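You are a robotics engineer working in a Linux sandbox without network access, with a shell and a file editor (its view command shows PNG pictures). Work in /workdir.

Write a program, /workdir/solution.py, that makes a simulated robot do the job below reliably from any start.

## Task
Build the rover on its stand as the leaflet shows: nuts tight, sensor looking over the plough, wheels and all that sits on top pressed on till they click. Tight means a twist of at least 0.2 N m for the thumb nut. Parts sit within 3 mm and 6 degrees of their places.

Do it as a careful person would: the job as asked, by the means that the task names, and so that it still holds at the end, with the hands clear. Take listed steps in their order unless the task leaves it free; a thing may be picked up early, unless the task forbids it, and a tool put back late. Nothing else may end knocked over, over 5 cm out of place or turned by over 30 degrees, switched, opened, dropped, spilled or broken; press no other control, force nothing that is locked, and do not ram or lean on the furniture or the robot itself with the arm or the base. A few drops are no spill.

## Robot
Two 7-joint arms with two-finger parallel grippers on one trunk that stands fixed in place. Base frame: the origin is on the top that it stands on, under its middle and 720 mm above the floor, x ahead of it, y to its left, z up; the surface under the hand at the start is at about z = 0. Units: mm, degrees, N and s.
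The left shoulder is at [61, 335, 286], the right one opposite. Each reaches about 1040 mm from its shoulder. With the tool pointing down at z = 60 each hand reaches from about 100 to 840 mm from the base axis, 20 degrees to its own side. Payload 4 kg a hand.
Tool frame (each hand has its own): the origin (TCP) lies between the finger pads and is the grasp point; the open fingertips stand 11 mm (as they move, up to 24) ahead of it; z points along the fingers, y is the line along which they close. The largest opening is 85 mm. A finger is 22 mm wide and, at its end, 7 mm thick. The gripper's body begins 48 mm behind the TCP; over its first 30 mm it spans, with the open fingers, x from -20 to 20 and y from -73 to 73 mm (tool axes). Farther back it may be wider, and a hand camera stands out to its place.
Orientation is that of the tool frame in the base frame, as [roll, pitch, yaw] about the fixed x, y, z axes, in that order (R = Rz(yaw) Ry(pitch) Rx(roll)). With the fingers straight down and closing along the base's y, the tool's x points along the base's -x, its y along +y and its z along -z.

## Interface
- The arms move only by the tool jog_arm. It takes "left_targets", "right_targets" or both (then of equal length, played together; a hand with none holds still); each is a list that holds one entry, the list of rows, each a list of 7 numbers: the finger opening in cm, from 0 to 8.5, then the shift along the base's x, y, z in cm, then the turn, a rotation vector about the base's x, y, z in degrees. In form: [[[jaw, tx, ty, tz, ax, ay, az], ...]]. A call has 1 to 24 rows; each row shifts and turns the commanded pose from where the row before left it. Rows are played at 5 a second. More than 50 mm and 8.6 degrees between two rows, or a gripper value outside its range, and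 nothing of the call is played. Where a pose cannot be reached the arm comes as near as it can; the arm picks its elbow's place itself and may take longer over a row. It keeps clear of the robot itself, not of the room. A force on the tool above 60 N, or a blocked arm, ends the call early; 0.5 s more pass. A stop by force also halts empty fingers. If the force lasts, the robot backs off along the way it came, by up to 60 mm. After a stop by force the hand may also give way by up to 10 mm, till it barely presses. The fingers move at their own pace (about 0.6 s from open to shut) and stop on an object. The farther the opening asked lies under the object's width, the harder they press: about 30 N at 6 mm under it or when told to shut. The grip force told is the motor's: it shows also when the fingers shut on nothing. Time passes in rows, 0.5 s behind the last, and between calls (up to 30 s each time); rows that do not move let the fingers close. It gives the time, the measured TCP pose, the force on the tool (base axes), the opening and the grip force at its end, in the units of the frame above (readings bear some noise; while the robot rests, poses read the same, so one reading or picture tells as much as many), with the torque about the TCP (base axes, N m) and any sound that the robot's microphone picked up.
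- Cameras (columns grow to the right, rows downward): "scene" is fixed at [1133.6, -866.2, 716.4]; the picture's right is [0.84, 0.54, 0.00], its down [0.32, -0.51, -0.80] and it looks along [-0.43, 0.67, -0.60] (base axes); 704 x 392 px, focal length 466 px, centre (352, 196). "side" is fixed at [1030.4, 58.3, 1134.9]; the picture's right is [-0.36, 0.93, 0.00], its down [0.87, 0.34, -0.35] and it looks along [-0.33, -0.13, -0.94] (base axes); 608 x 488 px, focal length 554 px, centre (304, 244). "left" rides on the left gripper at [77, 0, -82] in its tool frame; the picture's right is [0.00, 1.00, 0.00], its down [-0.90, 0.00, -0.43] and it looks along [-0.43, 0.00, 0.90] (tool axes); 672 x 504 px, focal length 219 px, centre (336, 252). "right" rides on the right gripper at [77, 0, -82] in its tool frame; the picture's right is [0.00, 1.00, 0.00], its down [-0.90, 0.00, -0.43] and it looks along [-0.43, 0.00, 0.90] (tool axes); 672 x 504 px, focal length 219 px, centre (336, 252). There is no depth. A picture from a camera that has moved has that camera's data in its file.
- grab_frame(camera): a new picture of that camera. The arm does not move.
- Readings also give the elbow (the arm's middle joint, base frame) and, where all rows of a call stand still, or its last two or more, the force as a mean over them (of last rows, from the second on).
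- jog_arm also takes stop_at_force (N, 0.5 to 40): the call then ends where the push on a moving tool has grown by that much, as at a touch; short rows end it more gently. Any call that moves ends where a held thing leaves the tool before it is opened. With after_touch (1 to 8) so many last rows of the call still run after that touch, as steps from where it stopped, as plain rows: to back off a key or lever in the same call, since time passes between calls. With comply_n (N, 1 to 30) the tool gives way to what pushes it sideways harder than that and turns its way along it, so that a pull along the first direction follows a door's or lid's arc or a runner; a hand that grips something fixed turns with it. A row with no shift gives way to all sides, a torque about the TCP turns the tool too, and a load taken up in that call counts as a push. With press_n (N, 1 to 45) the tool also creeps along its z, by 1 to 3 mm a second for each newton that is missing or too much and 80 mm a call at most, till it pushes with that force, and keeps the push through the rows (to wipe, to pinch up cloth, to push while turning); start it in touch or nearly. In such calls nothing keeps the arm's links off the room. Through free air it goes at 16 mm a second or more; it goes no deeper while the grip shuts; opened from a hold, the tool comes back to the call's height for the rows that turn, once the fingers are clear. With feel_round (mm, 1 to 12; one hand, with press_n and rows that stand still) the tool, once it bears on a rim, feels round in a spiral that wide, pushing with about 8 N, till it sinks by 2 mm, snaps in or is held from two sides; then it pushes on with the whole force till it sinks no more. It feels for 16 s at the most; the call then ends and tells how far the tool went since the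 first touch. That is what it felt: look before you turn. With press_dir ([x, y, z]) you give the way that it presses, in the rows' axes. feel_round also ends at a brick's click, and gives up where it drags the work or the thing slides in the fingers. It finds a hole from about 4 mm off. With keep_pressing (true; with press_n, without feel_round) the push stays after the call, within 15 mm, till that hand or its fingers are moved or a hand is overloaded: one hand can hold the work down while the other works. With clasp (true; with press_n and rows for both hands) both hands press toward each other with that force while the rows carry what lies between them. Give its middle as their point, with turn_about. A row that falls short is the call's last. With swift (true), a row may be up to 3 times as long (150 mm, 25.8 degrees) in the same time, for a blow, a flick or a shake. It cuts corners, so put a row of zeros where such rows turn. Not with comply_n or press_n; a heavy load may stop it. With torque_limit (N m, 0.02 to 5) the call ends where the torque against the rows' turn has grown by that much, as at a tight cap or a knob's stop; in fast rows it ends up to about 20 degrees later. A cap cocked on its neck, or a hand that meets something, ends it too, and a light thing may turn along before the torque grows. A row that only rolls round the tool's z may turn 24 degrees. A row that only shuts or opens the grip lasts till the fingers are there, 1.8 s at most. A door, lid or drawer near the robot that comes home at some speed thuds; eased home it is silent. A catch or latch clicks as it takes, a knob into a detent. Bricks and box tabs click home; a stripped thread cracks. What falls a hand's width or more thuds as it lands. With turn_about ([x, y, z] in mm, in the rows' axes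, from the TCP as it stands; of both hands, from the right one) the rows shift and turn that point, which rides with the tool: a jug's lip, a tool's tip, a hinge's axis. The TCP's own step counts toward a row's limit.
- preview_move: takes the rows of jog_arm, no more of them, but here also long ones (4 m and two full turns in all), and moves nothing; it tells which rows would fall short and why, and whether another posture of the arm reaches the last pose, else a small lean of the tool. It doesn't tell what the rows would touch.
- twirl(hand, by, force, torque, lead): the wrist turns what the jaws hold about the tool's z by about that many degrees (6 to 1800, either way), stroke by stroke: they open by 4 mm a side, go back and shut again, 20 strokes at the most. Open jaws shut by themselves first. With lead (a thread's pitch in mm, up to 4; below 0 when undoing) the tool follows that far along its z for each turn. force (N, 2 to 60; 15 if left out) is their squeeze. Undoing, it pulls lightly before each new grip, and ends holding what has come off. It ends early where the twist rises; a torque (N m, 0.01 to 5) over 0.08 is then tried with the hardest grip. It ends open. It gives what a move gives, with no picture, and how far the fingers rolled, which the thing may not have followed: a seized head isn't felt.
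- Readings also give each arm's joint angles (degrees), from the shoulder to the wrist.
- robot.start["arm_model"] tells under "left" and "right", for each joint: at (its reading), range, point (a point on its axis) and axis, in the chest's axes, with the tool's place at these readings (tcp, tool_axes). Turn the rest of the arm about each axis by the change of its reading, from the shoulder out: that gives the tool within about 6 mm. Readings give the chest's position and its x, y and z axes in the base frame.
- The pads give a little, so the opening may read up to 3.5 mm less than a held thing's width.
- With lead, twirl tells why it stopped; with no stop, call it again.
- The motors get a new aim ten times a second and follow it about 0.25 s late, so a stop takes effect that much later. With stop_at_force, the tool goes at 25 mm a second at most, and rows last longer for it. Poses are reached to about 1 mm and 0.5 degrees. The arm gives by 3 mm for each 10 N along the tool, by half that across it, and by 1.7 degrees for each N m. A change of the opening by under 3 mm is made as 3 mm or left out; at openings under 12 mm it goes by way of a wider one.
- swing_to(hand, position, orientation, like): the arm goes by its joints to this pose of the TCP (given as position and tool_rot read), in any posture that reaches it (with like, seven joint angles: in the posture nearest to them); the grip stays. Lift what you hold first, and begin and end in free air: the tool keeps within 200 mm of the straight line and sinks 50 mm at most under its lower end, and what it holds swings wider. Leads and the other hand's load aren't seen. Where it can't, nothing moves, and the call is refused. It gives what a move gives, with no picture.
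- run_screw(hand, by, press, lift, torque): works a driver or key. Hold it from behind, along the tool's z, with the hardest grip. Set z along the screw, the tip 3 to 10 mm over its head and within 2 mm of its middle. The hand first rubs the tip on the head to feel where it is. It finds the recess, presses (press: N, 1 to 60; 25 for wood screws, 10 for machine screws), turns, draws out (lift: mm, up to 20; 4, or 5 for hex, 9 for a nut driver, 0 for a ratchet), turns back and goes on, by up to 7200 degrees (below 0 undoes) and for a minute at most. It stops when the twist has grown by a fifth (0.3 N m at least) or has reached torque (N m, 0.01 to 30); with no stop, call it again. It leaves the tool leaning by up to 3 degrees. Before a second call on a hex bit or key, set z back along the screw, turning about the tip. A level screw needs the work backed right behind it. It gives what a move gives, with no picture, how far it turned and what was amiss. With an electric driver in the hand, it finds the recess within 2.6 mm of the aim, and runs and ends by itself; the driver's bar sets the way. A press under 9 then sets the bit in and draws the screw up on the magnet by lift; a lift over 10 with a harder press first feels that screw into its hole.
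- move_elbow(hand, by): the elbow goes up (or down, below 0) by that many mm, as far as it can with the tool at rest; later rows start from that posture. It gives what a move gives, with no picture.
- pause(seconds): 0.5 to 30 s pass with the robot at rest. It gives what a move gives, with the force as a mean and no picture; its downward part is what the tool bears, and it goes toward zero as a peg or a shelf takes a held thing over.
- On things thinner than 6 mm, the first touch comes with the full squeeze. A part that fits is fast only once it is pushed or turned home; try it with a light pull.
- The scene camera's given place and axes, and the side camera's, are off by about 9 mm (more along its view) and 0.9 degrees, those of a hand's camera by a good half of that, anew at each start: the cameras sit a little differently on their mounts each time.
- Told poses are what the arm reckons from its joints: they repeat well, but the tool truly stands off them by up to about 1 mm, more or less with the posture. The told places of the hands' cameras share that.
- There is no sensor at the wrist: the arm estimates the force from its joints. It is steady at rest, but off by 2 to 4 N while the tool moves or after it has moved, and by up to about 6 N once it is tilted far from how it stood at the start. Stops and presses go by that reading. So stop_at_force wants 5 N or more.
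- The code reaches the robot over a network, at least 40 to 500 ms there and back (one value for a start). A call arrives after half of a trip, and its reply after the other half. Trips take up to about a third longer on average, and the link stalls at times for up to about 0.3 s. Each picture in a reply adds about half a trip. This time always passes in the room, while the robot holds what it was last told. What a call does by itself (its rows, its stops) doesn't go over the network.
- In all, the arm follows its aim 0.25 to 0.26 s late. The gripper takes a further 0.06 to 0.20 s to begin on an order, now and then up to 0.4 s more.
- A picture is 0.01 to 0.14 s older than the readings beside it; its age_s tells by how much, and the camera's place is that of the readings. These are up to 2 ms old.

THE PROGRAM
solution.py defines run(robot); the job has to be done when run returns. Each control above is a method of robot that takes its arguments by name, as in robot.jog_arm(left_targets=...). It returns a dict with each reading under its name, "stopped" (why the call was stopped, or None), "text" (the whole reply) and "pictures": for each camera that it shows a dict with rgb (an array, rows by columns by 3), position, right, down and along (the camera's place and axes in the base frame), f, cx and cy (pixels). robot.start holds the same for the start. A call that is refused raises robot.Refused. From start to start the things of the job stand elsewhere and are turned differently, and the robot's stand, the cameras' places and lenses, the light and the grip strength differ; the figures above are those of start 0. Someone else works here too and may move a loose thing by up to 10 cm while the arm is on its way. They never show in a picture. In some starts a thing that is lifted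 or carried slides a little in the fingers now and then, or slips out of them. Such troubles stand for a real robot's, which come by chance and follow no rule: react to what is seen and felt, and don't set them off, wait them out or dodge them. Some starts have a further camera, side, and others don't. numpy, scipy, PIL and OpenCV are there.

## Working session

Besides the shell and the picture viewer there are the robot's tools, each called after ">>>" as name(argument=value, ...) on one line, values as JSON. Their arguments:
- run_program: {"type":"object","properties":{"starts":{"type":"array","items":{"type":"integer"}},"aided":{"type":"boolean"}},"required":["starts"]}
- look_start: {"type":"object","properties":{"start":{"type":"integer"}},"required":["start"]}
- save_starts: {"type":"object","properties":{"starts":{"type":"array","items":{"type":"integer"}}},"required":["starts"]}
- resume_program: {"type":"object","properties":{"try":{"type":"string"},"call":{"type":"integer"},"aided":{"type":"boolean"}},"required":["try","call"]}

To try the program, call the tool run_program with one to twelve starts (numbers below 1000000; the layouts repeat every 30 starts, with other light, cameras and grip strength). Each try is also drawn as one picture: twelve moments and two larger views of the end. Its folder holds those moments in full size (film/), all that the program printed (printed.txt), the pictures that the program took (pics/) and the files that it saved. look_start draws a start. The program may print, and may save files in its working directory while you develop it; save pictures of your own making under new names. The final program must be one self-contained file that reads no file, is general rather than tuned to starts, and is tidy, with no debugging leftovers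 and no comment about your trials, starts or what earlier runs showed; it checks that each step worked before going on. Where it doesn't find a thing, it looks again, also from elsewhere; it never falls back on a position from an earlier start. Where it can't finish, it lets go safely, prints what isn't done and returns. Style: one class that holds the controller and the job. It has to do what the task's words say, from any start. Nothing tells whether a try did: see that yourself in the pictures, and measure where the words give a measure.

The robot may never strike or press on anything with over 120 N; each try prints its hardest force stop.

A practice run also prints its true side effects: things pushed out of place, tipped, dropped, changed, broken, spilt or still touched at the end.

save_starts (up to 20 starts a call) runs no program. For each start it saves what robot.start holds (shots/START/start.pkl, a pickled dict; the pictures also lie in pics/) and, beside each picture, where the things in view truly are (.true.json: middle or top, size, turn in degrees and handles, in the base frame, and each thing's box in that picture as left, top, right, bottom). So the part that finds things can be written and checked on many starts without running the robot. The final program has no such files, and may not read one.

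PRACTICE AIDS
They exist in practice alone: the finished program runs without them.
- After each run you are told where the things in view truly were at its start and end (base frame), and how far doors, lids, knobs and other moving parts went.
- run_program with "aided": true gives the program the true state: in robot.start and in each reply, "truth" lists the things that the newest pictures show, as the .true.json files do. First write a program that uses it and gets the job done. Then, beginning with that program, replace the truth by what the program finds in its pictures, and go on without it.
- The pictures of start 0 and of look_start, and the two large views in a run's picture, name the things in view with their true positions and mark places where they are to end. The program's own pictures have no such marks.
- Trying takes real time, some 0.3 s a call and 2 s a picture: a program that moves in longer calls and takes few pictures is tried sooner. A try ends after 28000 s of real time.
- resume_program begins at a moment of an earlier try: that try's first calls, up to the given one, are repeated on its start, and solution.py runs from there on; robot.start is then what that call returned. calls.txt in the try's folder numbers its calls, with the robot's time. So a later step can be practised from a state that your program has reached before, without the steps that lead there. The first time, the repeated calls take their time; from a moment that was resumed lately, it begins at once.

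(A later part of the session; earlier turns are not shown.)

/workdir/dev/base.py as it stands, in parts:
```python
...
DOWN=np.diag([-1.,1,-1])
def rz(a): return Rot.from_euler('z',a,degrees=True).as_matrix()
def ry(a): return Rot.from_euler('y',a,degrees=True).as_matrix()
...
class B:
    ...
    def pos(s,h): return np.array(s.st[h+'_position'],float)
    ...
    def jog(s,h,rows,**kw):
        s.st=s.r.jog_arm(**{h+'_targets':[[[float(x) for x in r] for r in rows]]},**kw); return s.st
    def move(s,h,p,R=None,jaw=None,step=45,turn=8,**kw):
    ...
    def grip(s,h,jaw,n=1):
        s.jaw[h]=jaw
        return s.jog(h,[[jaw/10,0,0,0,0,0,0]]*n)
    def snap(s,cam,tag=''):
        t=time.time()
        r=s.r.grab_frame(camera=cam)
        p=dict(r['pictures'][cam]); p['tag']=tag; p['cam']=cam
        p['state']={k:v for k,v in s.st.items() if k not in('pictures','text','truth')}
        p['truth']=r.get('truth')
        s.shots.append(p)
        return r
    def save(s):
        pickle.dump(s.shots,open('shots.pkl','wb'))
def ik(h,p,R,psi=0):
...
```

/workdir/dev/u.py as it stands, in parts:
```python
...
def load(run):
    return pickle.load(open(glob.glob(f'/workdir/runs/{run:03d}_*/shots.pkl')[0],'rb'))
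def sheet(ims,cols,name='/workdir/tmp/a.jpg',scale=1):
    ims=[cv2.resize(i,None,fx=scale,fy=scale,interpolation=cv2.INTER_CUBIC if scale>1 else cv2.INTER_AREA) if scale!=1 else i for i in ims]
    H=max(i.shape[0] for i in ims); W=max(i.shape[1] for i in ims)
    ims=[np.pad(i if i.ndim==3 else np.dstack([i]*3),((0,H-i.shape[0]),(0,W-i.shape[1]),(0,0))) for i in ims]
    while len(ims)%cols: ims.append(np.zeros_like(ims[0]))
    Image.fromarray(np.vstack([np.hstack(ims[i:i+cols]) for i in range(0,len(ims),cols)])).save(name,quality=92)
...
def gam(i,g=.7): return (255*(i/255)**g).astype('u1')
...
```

View /workdir/tmp/a.jpg

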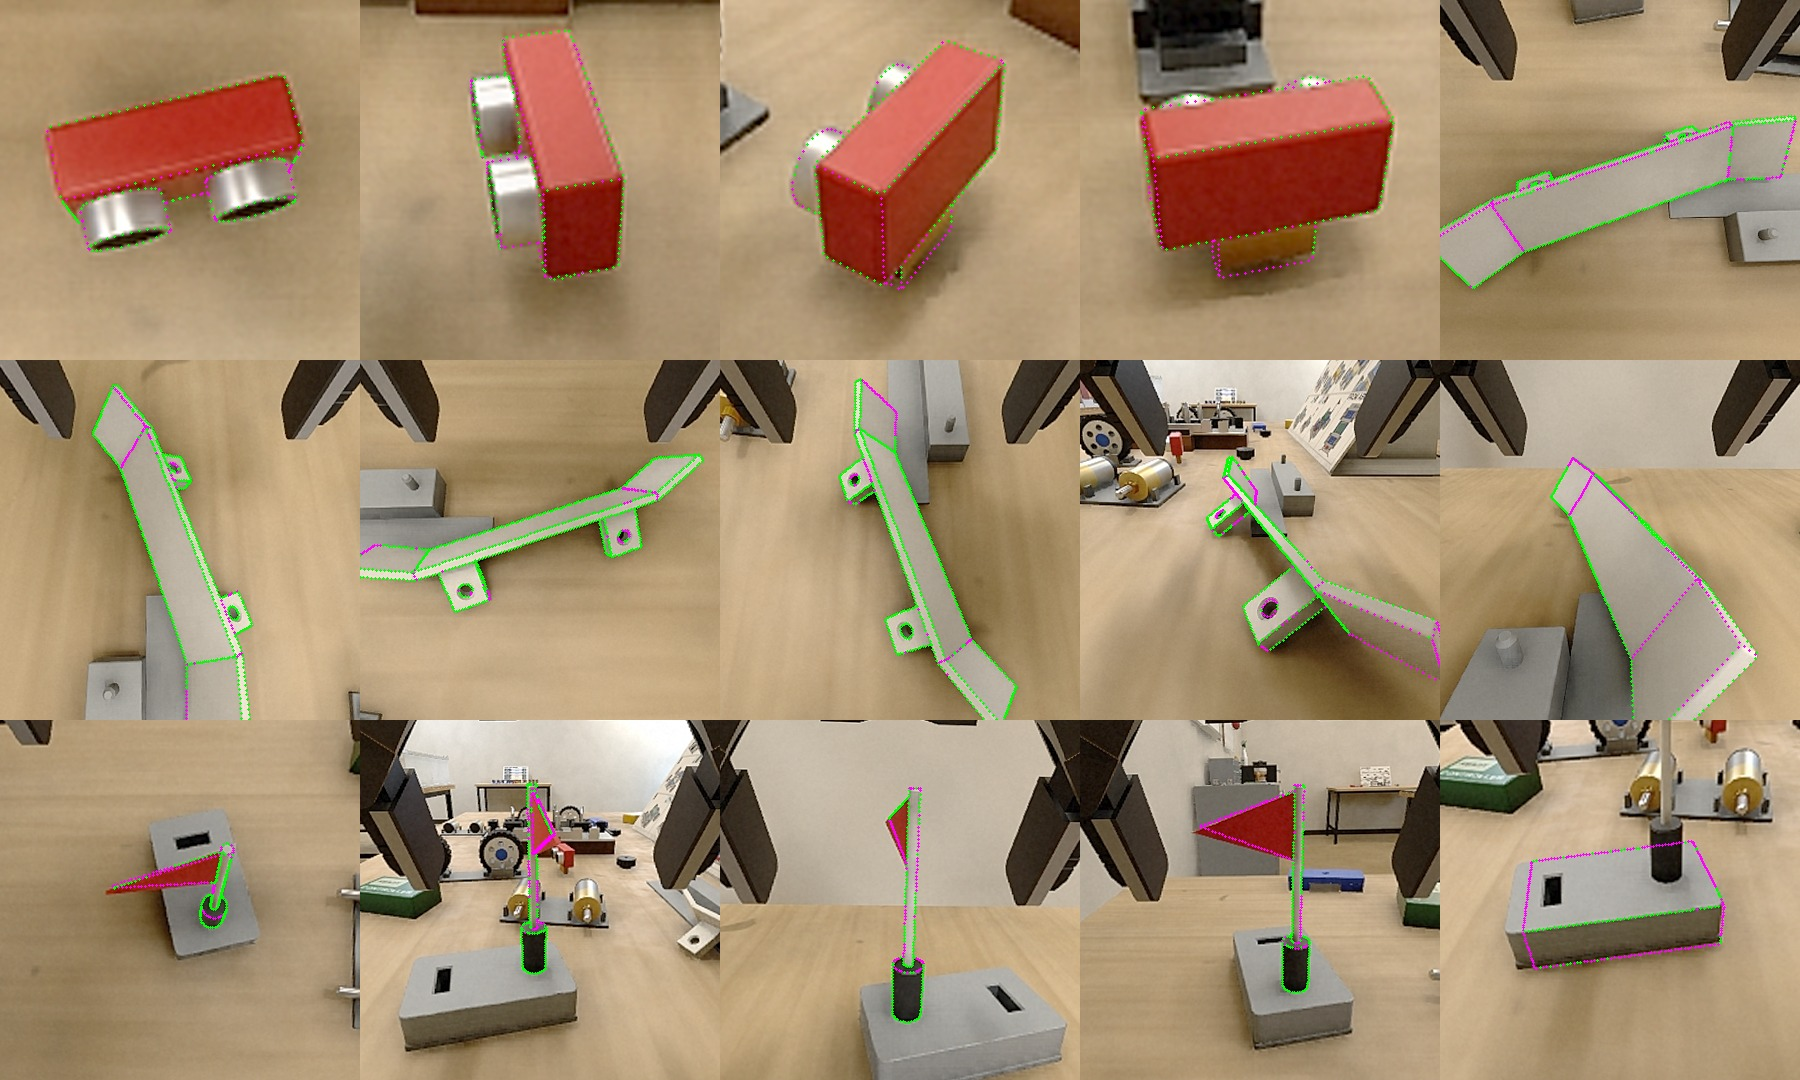

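```bash
cd /workdir
cat >> dev/base.py <<'E'
def go(b,h,p,R,safe=170):
    c=b.pos(h)
    if c[2]<safe-10: b.move(h,[c[0],c[1],safe])
    q=ik(h,p,R)
    b.st=b.r.swing_to(hand=h,position=[float(x) for x in p],orientation=[float(x) for x in Rot.from_matrix(R).as_euler('xyz',degrees=True)],like=[float(x) for x in q])
def near(r,name,p):
    return min((t for t in r['truth'] if t['name']==name),key=lambda t:np.linalg.norm(np.array(t['centre'][:2])-p[:2]))
def tr(b,h,name,tag=''):
    r=b.snap(h,tag); t=near(r,name,b.pos(h)); print('   truth',tag,t['centre'],t['yaw'],t['tilt'],t['foot_top_z']); return t
def still(b,h,n=3,**kw): return b.jog(h,[[b.jaw[h]/10,0,0,0,0,0,0]]*n,**kw)
def sh(b,h,tag=''):
    t=b.st; known=('time_s','left_','right_','chest','left joints','right joints')
    print(tag,'t',t['time_s'],t[h+'_position'],'F',t[h+'_force'],'w',t[h+'_width'],'g',t[h+'_grip_force'],*[l for l in t['text'].split('\n') if not l.startswith(known)])
E
cat > dev/e4.py <<'E'
def run(robot):
    b=B(robot); t0=time.time(); h='right'; C=np.array([591.3,-199,0])
    b.move('left',[380,380,330])
    for src,yaw,tilt,seat in (((753.5,-357),-90,4,(62,-31.5)),((813.5,-357),-90,14,(-62,-31.5)),((619.3-2.4,95-20),-97,0,(62,31.5)),((560.3-2.4,102-20),-97,0,(-62,31.5))):
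        R=ry(-tilt)@rz(yaw)@DOWN; c=np.array([*src,16.5]); d=15+tilt*.25; p=c-d*R[:,2]
        go(b,h,p+[0,0,60],R); b.move(h,p,R,jaw=42); b.move(h,p,R); sh(b,h,'at'); b.snap(h,'motor open')
        b.grip(h,0); sh(b,h,'grip'); b.snap(h,'motor gripped')
        b.move(h,p+[0,0,60],R); b.move(h,p+[-60,0,140],R)
        R=rz(-90)@DOWN; q=C+[*seat,43+d]
        go(b,h,q+[0,0,80],R); b.move(h,q+[0,0,22],R); tr(b,h,'drive motor','motor hover')
        b.move(h,q-[0,0,4],R,step=4,stop_at_force=6); sh(b,h,'down')
        b.grip(h,36); sh(b,h,'open'); b.move(h,q+[0,0,80],R); tr(b,h,'drive motor','motor placed')
    for h,src,yaw,tilt,seat,y2 in (('right',(454,-455.3),-86,0,62,-90),):
        R=rz(yaw)@DOWN; p=np.array([*src,29])
        go(b,h,p+[0,0,100],R); b.move(h,p,R,jaw=55); b.move(h,p,R); b.grip(h,0); sh(b,h,'grip'); b.snap(h,'clamp gripped')
        R=rz(y2)@DOWN; q=C+[seat,0,45.3+29]
        go(b,h,q+[0,0,80],R); b.move(h,q+[0,0,25],R); tr(b,h,'motor clamp','clamp hover')
        b.move(h,q-[0,0,4],R,step=4,stop_at_force=6); sh(b,h,'down')
        b.grip(h,44); b.move(h,q+[0,0,80],R); tr(b,h,'motor clamp','clamp placed')
    R=rz(-90)@DOWN; p=np.array([439.1,-316.4,29])
    go(b,h,p+[0,0,100],R); b.move(h,p,R,jaw=50); b.move(h,p,R); b.grip(h,0); sh(b,h,'grip'); b.snap(h,'nut gripped')
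    q=C+[62,0,63.3+29]
    go(b,h,q+[0,0,60],R); b.move(h,q+[0,0,18],R); tr(b,h,'thumb nut','nut hover')
    b.move(h,q,R,step=2,stop_at_force=5); sh(b,h,'down'); tr(b,h,'thumb nut','nut down')
    for i in range(3):
        b.st=robot.twirl(hand=h,by=720,force=20,torque=.3,lead=1.0); sh(b,h,'twirl'); tr(b,h,'thumb nut','nut tw')
    b.save()
    print(time.time()-t0,b.st['time_s'])
E
cat dev/base.py dev/e4.py > solution.py
```

```text
(no output)
```

>>> run_program(starts=[27], aided=true)

```text
start 27: the program ran to its end; ended at 162 s after 96 calls; force stops 0; side effects: none; picture: runs/008_start27/film.png
truly, at the start (base frame, mm): drive motor middle [813.0, -368.0, 16.0], turned -90.0 degrees; drive motor middle [753.0, -368.0, 16.0], turned -90.0 degrees; motor clamp middle [454.0, -456.0, 9.0], turned -86.0 degrees; drive motor middle [618.0, 85.0, 16.0], turned -97.0 degrees; drive motor middle [559.0, 92.0, 16.0], turned -97.0 degrees; motor clamp middle [833.0, 149.0, 9.0], turned 84.0 degrees; rover battery middle [325.0, -520.0, 13.0], turned -145.0 degrees; thumb nut middle [477.0, -75.0, 8.0], turned 62.0 degrees; thumb nut middle [439.0, -317.0, 8.0], turned -81.0 degrees; rover wheel middle [629.0, -372.0, 33.0], turned 83.0 degrees; rover wheel middle [747.0, -22.0, 33.0], turned 98.0 degrees; rover wheel middle [536.0, -361.0, 33.0], turned 83.0 degrees; rover wheel middle [654.0, -35.0, 33.0], turned 98.0 degrees; deck middle [655.0, -539.0, 8.0], turned -122.0 degrees; controller middle [749.0, 65.0, 12.0], turned 165.0 degrees; plough middle [459.0, 190.0, 14.0], turned -71.0 degrees
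truly, at the end (base frame, mm): drive motor middle [528.0, -240.0, 42.0], turned -1.0 degrees; drive motor middle [652.0, -242.0, 42.0], turned -9.0 degrees; motor clamp middle [653.0, -201.0, 59.0], turned -92.0 degrees; drive motor middle [654.0, -159.0, 52.0], turned 89.0 degrees; drive motor middle [530.0, -157.0, 42.0], turned -114.0 degrees; motor clamp middle [833.0, 149.0, 9.0], turned 84.0 degrees; rover battery middle [325.0, -520.0, 13.0], turned -145.0 degrees; thumb nut middle [477.0, -75.0, 8.0], turned 62.0 degrees; thumb nut middle [653.0, -201.0, 76.0], turned -135.0 degrees; rover wheel middle [629.0, -372.0, 33.0], turned 83.0 degrees; rover wheel middle [747.0, -22.0, 33.0], turned 98.0 degrees; rover wheel middle [536.0, -361.0, 33.0], turned 83.0 degrees; rover wheel middle [654.0, -35.0, 33.0], turned 98.0 degrees; deck middle [655.0, -539.0, 8.0], turned -122.0 degrees; controller middle [749.0, 65.0, 12.0], turned 165.0 degrees; plough middle [459.0, 190.0, 14.0], turned -71.0 degrees
652.0, -156.0, 65.0] 155.0 90 [52.0, 78.0]
down t 61.7 [653.4, -167.7, 71.7] F [-1.2, -0.7, 0.6] w 24.9 g 29.6 stopped in row 5 (right hand): the force on the tool changed by as much as was asked; the commanded pose now lies on the row's line, as far along as the tool got
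open t 62.9 [653.4, -167.5, 71.6] F [-0.4, 0.0, -0.4] w 35.7 g 0.1
   truth motor placed [653.0, -158.0, 52.0] 91.0 73 [30.0, 75.0]
at t 70.2 [558.1, 82.4, 31.8] F [-1.3, -0.7, 0.0] w 41.5 g 0.0
grip t 72.4 [558.1, 82.3, 31.8] F [-1.4, -0.6, 0.3] w 24.9 g 29.6
   truth motor hover [528.0, -158.0, 64.0] -33.0 90 [52.0, 77.0]
down t 81.4 [529.2, -167.6, 71.7] F [-1.6, 0.3, 0.4] w 24.9 g 29.3 stopped in row 4 (right hand): the force on the tool changed by as much as was asked; the commanded pose now lies on the row's line, as far along as the tool got
open t 82.6 [529.4, -167.6, 72.2] F [-2.0, 0.1, 1.5] w 35.7 g 0.1
   truth motor placed [529.0, -158.0, 42.0] -98.0 90 [30.0, 55.0]
grip t 92.5 [454.2, -455.2, 29.3] F [-2.9, -0.7, 0.1] w 33.9 g 29.7
   truth clamp hover [652.0, -200.0, 80.0] -90.0 0 [71.0, 89.0]
down t 101.3 [653.5, -199.5, 84.7] F [-0.9, -1.5, 1.6] w 33.9 g 29.9 stopped in row 6 (right hand): the force on the tool changed by as much as was asked; the commanded pose now lies on the row's line, as far along as the tool got
   truth clamp placed [653.0, -199.0, 59.0] -90.0 7 [45.0, 74.0]
grip t 113.1 [439.3, -316.5, 29.5] F [-1.4, -0.6, 0.8] w 28.1 g 29.9
   truth nut hover [653.0, -200.0, 89.0] -81.0 1 [81.0, 96.0]
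down t 123.3 [653.7, -199.4, 99.2] F [-2.7, -0.8, 2.0] w 28.1 g 30.1 stopped in row 10 (right hand): the force on the tool changed by as much as was asked; the commanded pose now lies on the row's line, as far along as the tool got
   truth nut down [653.0, -200.0, 77.0] -82.0 1 [69.0, 85.0]
twirl t 136.6 [654.0, -198.5, 97.6] F [-2.0, -1.0, 0.7] w 41.5 g 0.0 fingers rolled: 11.0 strokes: 2 stopped: the twist at the wrist rose to the torque asked for
   truth nut tw [653.0, -200.0, 76.0] -105.0 0 [69.0, 84.0]
twirl t 149.0 [654.4, -198.8, 97.6] F [-0.9, -0.4, 0.7] w 41.5 g 0.1 fingers rolled: 2.0 strokes: 2 stopped: the twist at the wrist rose to the torque asked for
   truth nut tw [653.0, -201.0, 76.0] -118.0 0 [69.0, 84.0]
twirl t 161.5 [654.8, -199.3, 98.0] F [-2.9, 0.3, 1.0] w 41.2 g 0.1 fingers rolled: 8.0 strokes: 2 stopped: the twist at the wrist rose to the torque asked for
   truth nut tw [653.0, -201.0, 76.0] -135.0 0 [69.0, 84.0]
149.46797013282776 161.5
```

```bash
cd /workdir/dev; head -15 ../runs/008_start27/printed.txt | cut -c1-200; python3 -c "
from u import *
S=load(8); print([(i,s['tag']) for i,s in enumerate(S)])
sheet([gam(S[i]['rgb'][::-1,::-1]) for i in (1,2,10,11,17,20)],3)
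"
```

```text
at t 10.7 [752.9, -357.1, 32.9] F [-1.2, -0.8, 0.3] w 41.5 g 0.0
grip t 12.5 [753.0, -357.2, 32.6] F [-0.9, -0.9, 0.3] w 24.9 g 29.8
   truth motor hover [653.0, -241.0, 65.0] -1.0 90 [52.0, 78.0]
down t 21.2 [653.3, -230.4, 58.7] F [-1.2, -2.1, 0.7] w 24.9 g 29.7 stopped in row 7 (right hand): the force on the tool changed by as much as was asked; the commanded pose now lies on the row's line,
open t 22.4 [653.3, -230.4, 58.6] F [-1.5, -2.0, 0.6] w 35.7 g 0.0
   truth motor placed [653.0, -241.0, 42.0] 0.0 90 [30.0, 55.0]
at t 29.1 [808.9, -356.8, 34.6] F [-1.8, -1.6, 0.0] w 41.5 g 0.1
grip t 31.5 [809.2, -356.8, 35.0] F [-1.4, -1.3, 0.7] w 24.9 g 30.5
   truth motor hover [529.0, -242.0, 64.0] -2.0 90 [49.0, 79.0]
down t 41.1 [529.1, -230.8, 61.7] F [-0.9, -1.4, 0.9] w 24.9 g 29.6 stopped in row 7 (right hand): the force on the tool changed by as much as was asked; the commanded pose now lies on the row's line,
open t 42.5 [529.1, -230.8, 61.7] F [-0.7, -1.3, 0.5] w 36.0 g 0.0
   truth motor placed [529.0, -242.0, 42.0] 0.0 90 [27.0, 58.0]
at t 50.8 [615.9, 74.8, 31.0] F [-2.1, -1.2, 0.6] w 42.0 g 0.0
grip t 52.6 [616.1, 74.7, 31.2] F [-2.4, -1.3, 0.7] w 24.9 g 29.7
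   truth motor hover [652.0, -156.0, 65.0] 155.0 90 [52.0, 78.0]
[(0, 'motor open'), (1, 'motor gripped'), (2, 'motor hover'), (3, 'motor placed'), (4, 'motor open'), (5, 'motor gripped'), (6, 'motor hover'), (7, 'motor placed'), (8, 'motor open'), (9, 'motor gripped'), (10, 'motor hover'), (11, 'motor placed'), (12, 'motor open'), (13, 'motor gripped'), (14, 'motor hover'), (15, 'motor placed'), (16, 'clamp gripped'), (17, 'clamp hover'), (18, 'clamp placed'), (19, 'nut gripped'), (20, 'nut hover'), (21, 'nut down'), (22, 'nut tw'), (23, 'nut tw'), (24, 'nut tw')]
```

View /workdir/tmp/a.jpg

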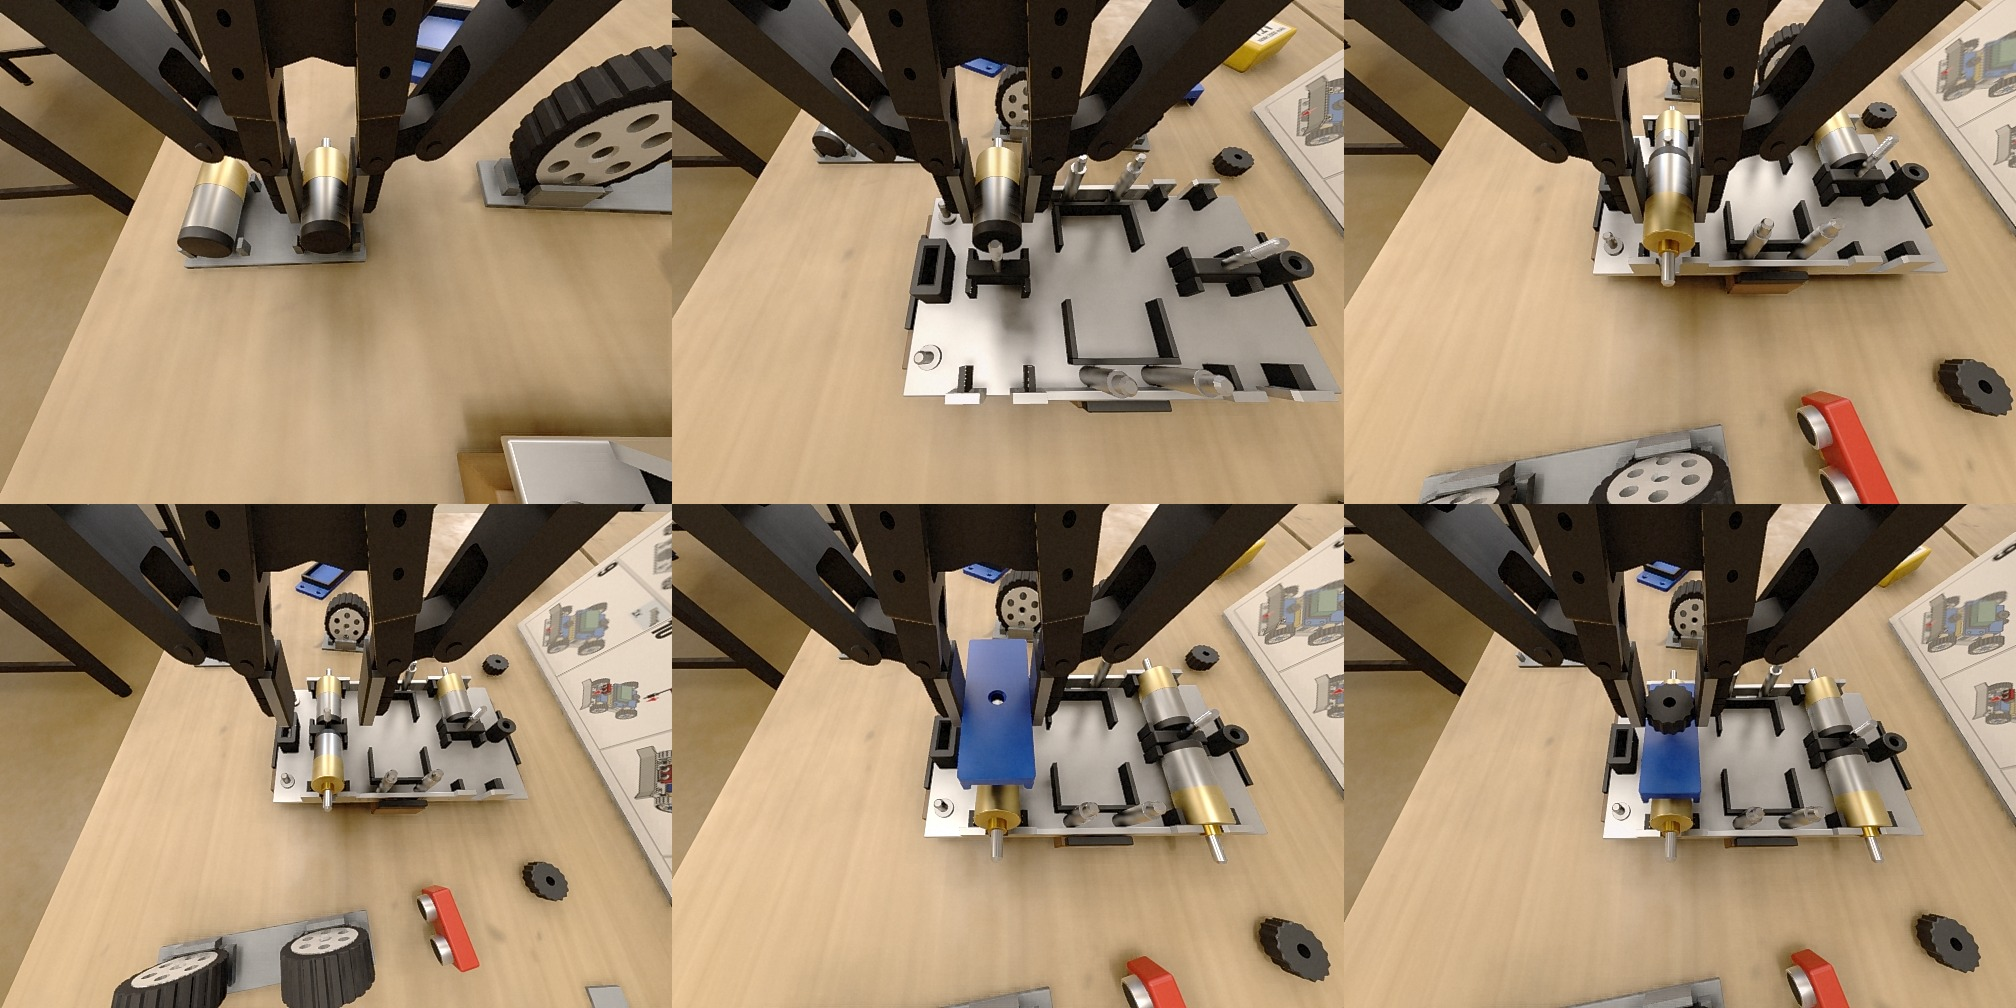

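```bash
cd /workdir; awk '$2>55 && $2<63' runs/008_start27/calls.txt; cat > dev/e5.py <<'E'
def run(robot):
    b=B(robot); t0=time.time(); h='right'; C=np.array([591.3,-199,0])
    R=rz(-90)@DOWN; q=C+[62,31.5,58]
    b.move(h,q-[0,0,4],R,step=4,stop_at_force=6); sh(b,h,'down')
    still(b,h,5,press_n=10,feel_round=3,press_dir=[0,0,-1]); sh(b,h,'feel'); print(list(b.st))
    still(b,h,1); sh(b,h,'still')
    b.grip(h,36); sh(b,h,'open'); b.move(h,b.pos(h)+[0,0,80],R); tr(b,h,'drive motor','motor placed')
    for src,yaw,tilt,seat in (((560.3-2.4,102-19.2),-97,0,(-62,31.5)),):
        R=ry(-tilt)@rz(yaw)@DOWN; c=np.array([*src,16.5]); d=15+tilt*.25; p=c-d*R[:,2]
        go(b,h,p+[0,0,60],R); b.move(h,p,R,jaw=42); b.move(h,p,R)
        b.grip(h,0); b.move(h,p+[0,0,140],R)
        R=rz(-90)@DOWN; q=C+[*seat,43+d]
        go(b,h,q+[0,0,80],R); b.move(h,q+[1.5,0,22],R); b.move(h,q+[1.5,0,22],R)
        still(b,h,10,press_n=8,press_dir=[0,0,-1],comply_n=3); sh(b,h,'press')
        b.grip(h,36); sh(b,h,'open'); b.move(h,q+[0,0,80],R); tr(b,h,'drive motor','motor placed')
    for h,src,yaw,tilt,seat,y2 in (('right',(454,-455.3),-86,0,62,-90),('left',(833,149.3),84+24,-35,-62,90)):
        R=rz(yaw)@ry(-tilt)@DOWN; p=np.array([*src,12])-17*R[:,2]
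        if h=='left': go(b,'right',[450,-600,250],rz(-90)@DOWN)
        go(b,h,p+[-10,0,60],R); b.move(h,p+[0,0,30],R,jaw=70);b.move(h,p,R); b.snap(h,'clamp open'); sh(b,h,'at'); b.grip(h,0); sh(b,h,'grip'); tr(b,h,'motor clamp','clamp gripped')
        b.move(h,p+[0,0,30]); b.move(h,p+[-50,0,140]); sh(b,h,'up'); tr(b,h,'motor clamp','clamp up')
        R=rz(y2)@ry(-tilt)@DOWN; q=C+[seat,0,45.3+12]-17*R[:,2]
        go(b,h,q+[0,0,80],R); b.move(h,q+[0,0,28],R); t=tr(b,h,'motor clamp','clamp hover')
        q[:2]=b.pos(h)[:2]+(C+[seat,-.5,0]-t['centre'])[:2]; b.move(h,q+[0,0,28],R)
        b.move(h,q-[0,0,4],R,step=4,stop_at_force=6); sh(b,h,'down'); print(q)
        if b.pos(h)[2]>q[2]+3: still(b,h,5,press_n=10,feel_round=3,press_dir=[0,0,-1]); sh(b,h,'feel')
        b.grip(h,44); b.move(h,q+[0,0,80],R); tr(b,h,'motor clamp','clamp placed')
    go(b,'left',[400,380,280],rz(90)@DOWN); h='right'
    R=rz(-90)@DOWN; p=np.array([439.1,-316.4,29])
    go(b,h,p+[0,0,100],R); b.move(h,p,R,jaw=50); b.move(h,p,R); b.grip(h,0); sh(b,h,'grip'); b.snap(h,'nut gripped')
    q=C+[62,0,63.3+29]
    go(b,h,q+[0,0,60],R); b.move(h,q+[0,0,18],R); tr(b,h,'thumb nut','nut hover')
    b.move(h,q,R,step=2,stop_at_force=5); sh(b,h,'down'); tr(b,h,'thumb nut','nut down')
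    for i in range(3):
        b.st=robot.twirl(hand=h,by=720,force=20,torque=.3,lead=1.0); sh(b,h,'twirl'); tr(b,h,'thumb nut','nut tw')
    b.save()
    print(time.time()-t0,b.st['time_s'])
E
cat dev/base.py dev/e5.py > solution.py
```

```text
41 55.8 s jog_arm
42 58.3 s swing_to
43 59.5 s jog_arm
44 59.8 s grab_frame
45 61.7 s jog_arm
46 62.9 s jog_arm
```

```bash
cd /workdir; ls; ls dev runs; cat dev/base.py; cat dev/e5.py
```

```text
dev
mont.py
pics
runs
shots
solution.py
start0
tab.py
tmp
dev:
S27.pkl
ba.py
base.py
dims.txt
e1.py
e2.py
e3.py
e4.py
e5.py
fit2.py
fit3.py
fitm.py
geom.py
leaf.py
sharp.py
u.py

runs:
002_start1
004_start0
005_start0
006_start27
007_start27
008_start27
import numpy as np, time, pickle, json, os, sys
from scipy.spatial.transform import Rotation as Rot
DOWN=np.diag([-1.,1,-1])
def rz(a): return Rot.from_euler('z',a,degrees=True).as_matrix()
def ry(a): return Rot.from_euler('y',a,degrees=True).as_matrix()
def rx(a): return Rot.from_euler('x',a,degrees=True).as_matrix()
class B:
    def __init__(s,robot):
        s.r=robot; s.st=robot.start; s.jaw={h:min(85,s.st[h+'_width']) for h in ('left','right')}; s.shots=[]
        for h in s.jaw:
            if s.st[h+'_grip_force']>5: s.jaw[h]=0
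    def pos(s,h): return np.array(s.st[h+'_position'],float)
    def rot(s,h): return Rot.from_euler('xyz',s.st[h+'_tool_rot'],degrees=True).as_matrix()
    def show(s,h,tag=''):
        t=s.st
        known=('time_s','left_','right_','chest','left joints','right joints')
        extra=[l for l in t['text'].split('\n') if not l.startswith(known)]
        print(tag,h,'t',t['time_s'],'p',t[h+'_position'],'r',t[h+'_tool_rot'],'F',t[h+'_force'],'T',t[h+'_torque'],'w',t[h+'_width'],'g',t[h+'_grip_force'],'q',t[h+'_joint angles'],'stop',t['stopped'],extra)
    def jog(s,h,rows,**kw):
        s.st=s.r.jog_arm(**{h+'_targets':[[[float(x) for x in r] for r in rows]]},**kw); return s.st
    def move(s,h,p,R=None,jaw=None,step=45,turn=8,**kw):
        if jaw is not None: s.jaw[h]=jaw
        d=np.array(p,float)-s.pos(h)
        w=np.zeros(3) if R is None else Rot.from_matrix(R@s.rot(h).T).as_rotvec(degrees=True)
        n=int(max(1,np.ceil(np.linalg.norm(d)/step),np.ceil(np.linalg.norm(w)/turn)))
        rows=[[s.jaw[h]/10,*(d/n/10),*(w/n)]]*n
        for i in range(0,n,24):
            s.jog(h,rows[i:i+24],**kw)
            if s.st['stopped']: break
        return s.st
    def grip(s,h,jaw,n=1):
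        s.jaw[h]=jaw
        return s.jog(h,[[jaw/10,0,0,0,0,0,0]]*n)
    def snap(s,cam,tag=''):
        t=time.time()
        r=s.r.grab_frame(camera=cam)
        p=dict(r['pictures'][cam]); p['tag']=tag; p['cam']=cam
        p['state']={k:v for k,v in s.st.items() if k not in('pictures','text','truth')}
        p['truth']=r.get('truth')
        s.shots.append(p)
        return r
    def save(s):
        pickle.dump(s.shots,open('shots.pkl','wb'))
def ik(h,p,R,psi=0):
    sg=1 if h=='left' else -1
    S=np.array([60,sg*330,285.8]); W=np.array(p)-309.5*R[:,2]
    d=W-S; L=np.linalg.norm(d); a,b=420.8,314.3
    if L>a+b-1: return None
    u=d/L; up=np.array([0,0,1.])-u*u[2]; up/=np.linalg.norm(up)
    up=up*np.cos(np.radians(psi))+np.cross(u,up)*np.sin(np.radians(psi))
    x=(a*a-b*b+L*L)/2/L; E=x*u+np.sqrt(a*a-x*x)*up
    e=E/a; f=(d-E)/b
    A=lambda v:(np.degrees(np.arctan2(v[1],v[0])),np.degrees(np.arccos(np.clip(v[2],-1,1))))
    q1,q2=A(e); M=rz(q1)@ry(q2)
    q3,q4=A(M.T@f); M=M@rz(q3)@ry(q4)
    q5,q6=A(M.T@R[:,2]); M=M@rz(q5)@ry(q6)
    q7=A(-M.T@R[:,0])[0]
    return [-sg*q1,q2,sg*q3,q4,sg*q5,q6,sg*q7]
def swing(b,h,p,R):
    q=ik(h,p,R)
    if q is None: print('noik',p); return False
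    t=time.time(); t0=b.st['time_s']
    try: b.st=b.r.swing_to(hand=h,position=[float(x) for x in p],orientation=[float(x) for x in Rot.from_matrix(R).as_euler('xyz',degrees=True)],like=[float(x) for x in q])
    except b.r.Refused as e: print('refused',e); return False
    print('swing',np.round(q),b.st[h+'_joint angles'],np.round(b.pos(h)-p,1),round(b.st['time_s']-t0,1),round(time.time()-t,1),b.st['stopped'])
    return True
def orbit(b,h,c,tag,views,safe=230):
    for yaw,tilt,dist,z in views:
        R=rz(yaw)@ry(-tilt)@DOWN
        p=np.array([c[0],c[1],z])+rz(yaw)@[dist,0,0]
        q=ik(h,p,R)
        if q is None or abs(q[5])>116 or abs(q[6])>174 or abs(q[4])>174: print('skip',tag,yaw); continue
        if not swing(b,h,[p[0],p[1],max(z,safe)],R): continue
        b.move(h,p,R)
        if b.st['stopped']: b.show(h,tag)
        b.snap(h,tag)
        b.move(h,[p[0],p[1],max(z,safe)],R)
def go(b,h,p,R,safe=170):
    c=b.pos(h)
    if c[2]<safe-10: b.move(h,[c[0],c[1],safe])
    q=ik(h,p,R)
    b.st=b.r.swing_to(hand=h,position=[float(x) for x in p],orientation=[float(x) for x in Rot.from_matrix(R).as_euler('xyz',degrees=True)],like=[float(x) for x in q])
def near(r,name,p):
    return min((t for t in r['truth'] if t['name']==name),key=lambda t:np.linalg.norm(np.array(t['centre'][:2])-p[:2]))
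def tr(b,h,name,tag=''):
    r=b.snap(h,tag); t=near(r,name,b.pos(h)); print('   truth',tag,t['centre'],t['yaw'],t['tilt'],t['foot_top_z']); return t
def still(b,h,n=3,**kw): return b.jog(h,[[b.jaw[h]/10,0,0,0,0,0,0]]*n,**kw)
def sh(b,h,tag=''):
    t=b.st; known=('time_s','left_','right_','chest','left joints','right joints')
    print(tag,'t',t['time_s'],t[h+'_position'],'F',t[h+'_force'],'w',t[h+'_width'],'g',t[h+'_grip_force'],*[l for l in t['text'].split('\n') if not l.startswith(known)])
def run(robot):
    b=B(robot); t0=time.time(); h='right'; C=np.array([591.3,-199,0])
    R=rz(-90)@DOWN; q=C+[62,31.5,58]
    b.move(h,q-[0,0,4],R,step=4,stop_at_force=6); sh(b,h,'down')
    still(b,h,5,press_n=10,feel_round=3,press_dir=[0,0,-1]); sh(b,h,'feel'); print(list(b.st))
    still(b,h,1); sh(b,h,'still')
    b.grip(h,36); sh(b,h,'open'); b.move(h,b.pos(h)+[0,0,80],R); tr(b,h,'drive motor','motor placed')
    for src,yaw,tilt,seat in (((560.3-2.4,102-19.2),-97,0,(-62,31.5)),):
        R=ry(-tilt)@rz(yaw)@DOWN; c=np.array([*src,16.5]); d=15+tilt*.25; p=c-d*R[:,2]
        go(b,h,p+[0,0,60],R); b.move(h,p,R,jaw=42); b.move(h,p,R)
        b.grip(h,0); b.move(h,p+[0,0,140],R)
        R=rz(-90)@DOWN; q=C+[*seat,43+d]
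        go(b,h,q+[0,0,80],R); b.move(h,q+[1.5,0,22],R); b.move(h,q+[1.5,0,22],R)
        still(b,h,10,press_n=8,press_dir=[0,0,-1],comply_n=3); sh(b,h,'press')
        b.grip(h,36); sh(b,h,'open'); b.move(h,q+[0,0,80],R); tr(b,h,'drive motor','motor placed')
    for h,src,yaw,tilt,seat,y2 in (('right',(454,-455.3),-86,0,62,-90),('left',(833,149.3),84+24,-35,-62,90)):
        R=rz(yaw)@ry(-tilt)@DOWN; p=np.array([*src,12])-17*R[:,2]
        if h=='left': go(b,'right',[450,-600,250],rz(-90)@DOWN)
        go(b,h,p+[-10,0,60],R); b.move(h,p+[0,0,30],R,jaw=70);b.move(h,p,R); b.snap(h,'clamp open'); sh(b,h,'at'); b.grip(h,0); sh(b,h,'grip'); tr(b,h,'motor clamp','clamp gripped')
        b.move(h,p+[0,0,30]); b.move(h,p+[-50,0,140]); sh(b,h,'up'); tr(b,h,'motor clamp','clamp up')
        R=rz(y2)@ry(-tilt)@DOWN; q=C+[seat,0,45.3+12]-17*R[:,2]
        go(b,h,q+[0,0,80],R); b.move(h,q+[0,0,28],R); t=tr(b,h,'motor clamp','clamp hover')
        q[:2]=b.pos(h)[:2]+(C+[seat,-.5,0]-t['centre'])[:2]; b.move(h,q+[0,0,28],R)
        b.move(h,q-[0,0,4],R,step=4,stop_at_force=6); sh(b,h,'down'); print(q)
        if b.pos(h)[2]>q[2]+3: still(b,h,5,press_n=10,feel_round=3,press_dir=[0,0,-1]); sh(b,h,'feel')
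        b.grip(h,44); b.move(h,q+[0,0,80],R); tr(b,h,'motor clamp','clamp placed')
    go(b,'left',[400,380,280],rz(90)@DOWN); h='right'
    R=rz(-90)@DOWN; p=np.array([439.1,-316.4,29])
    go(b,h,p+[0,0,100],R); b.move(h,p,R,jaw=50); b.move(h,p,R); b.grip(h,0); sh(b,h,'grip'); b.snap(h,'nut gripped')
    q=C+[62,0,63.3+29]
    go(b,h,q+[0,0,60],R); b.move(h,q+[0,0,18],R); tr(b,h,'thumb nut','nut hover')
    b.move(h,q,R,step=2,stop_at_force=5); sh(b,h,'down'); tr(b,h,'thumb nut','nut down')
    for i in range(3):
        b.st=robot.twirl(hand=h,by=720,force=20,torque=.3,lead=1.0); sh(b,h,'twirl'); tr(b,h,'thumb nut','nut tw')
    b.save()
    print(time.time()-t0,b.st['time_s'])
```

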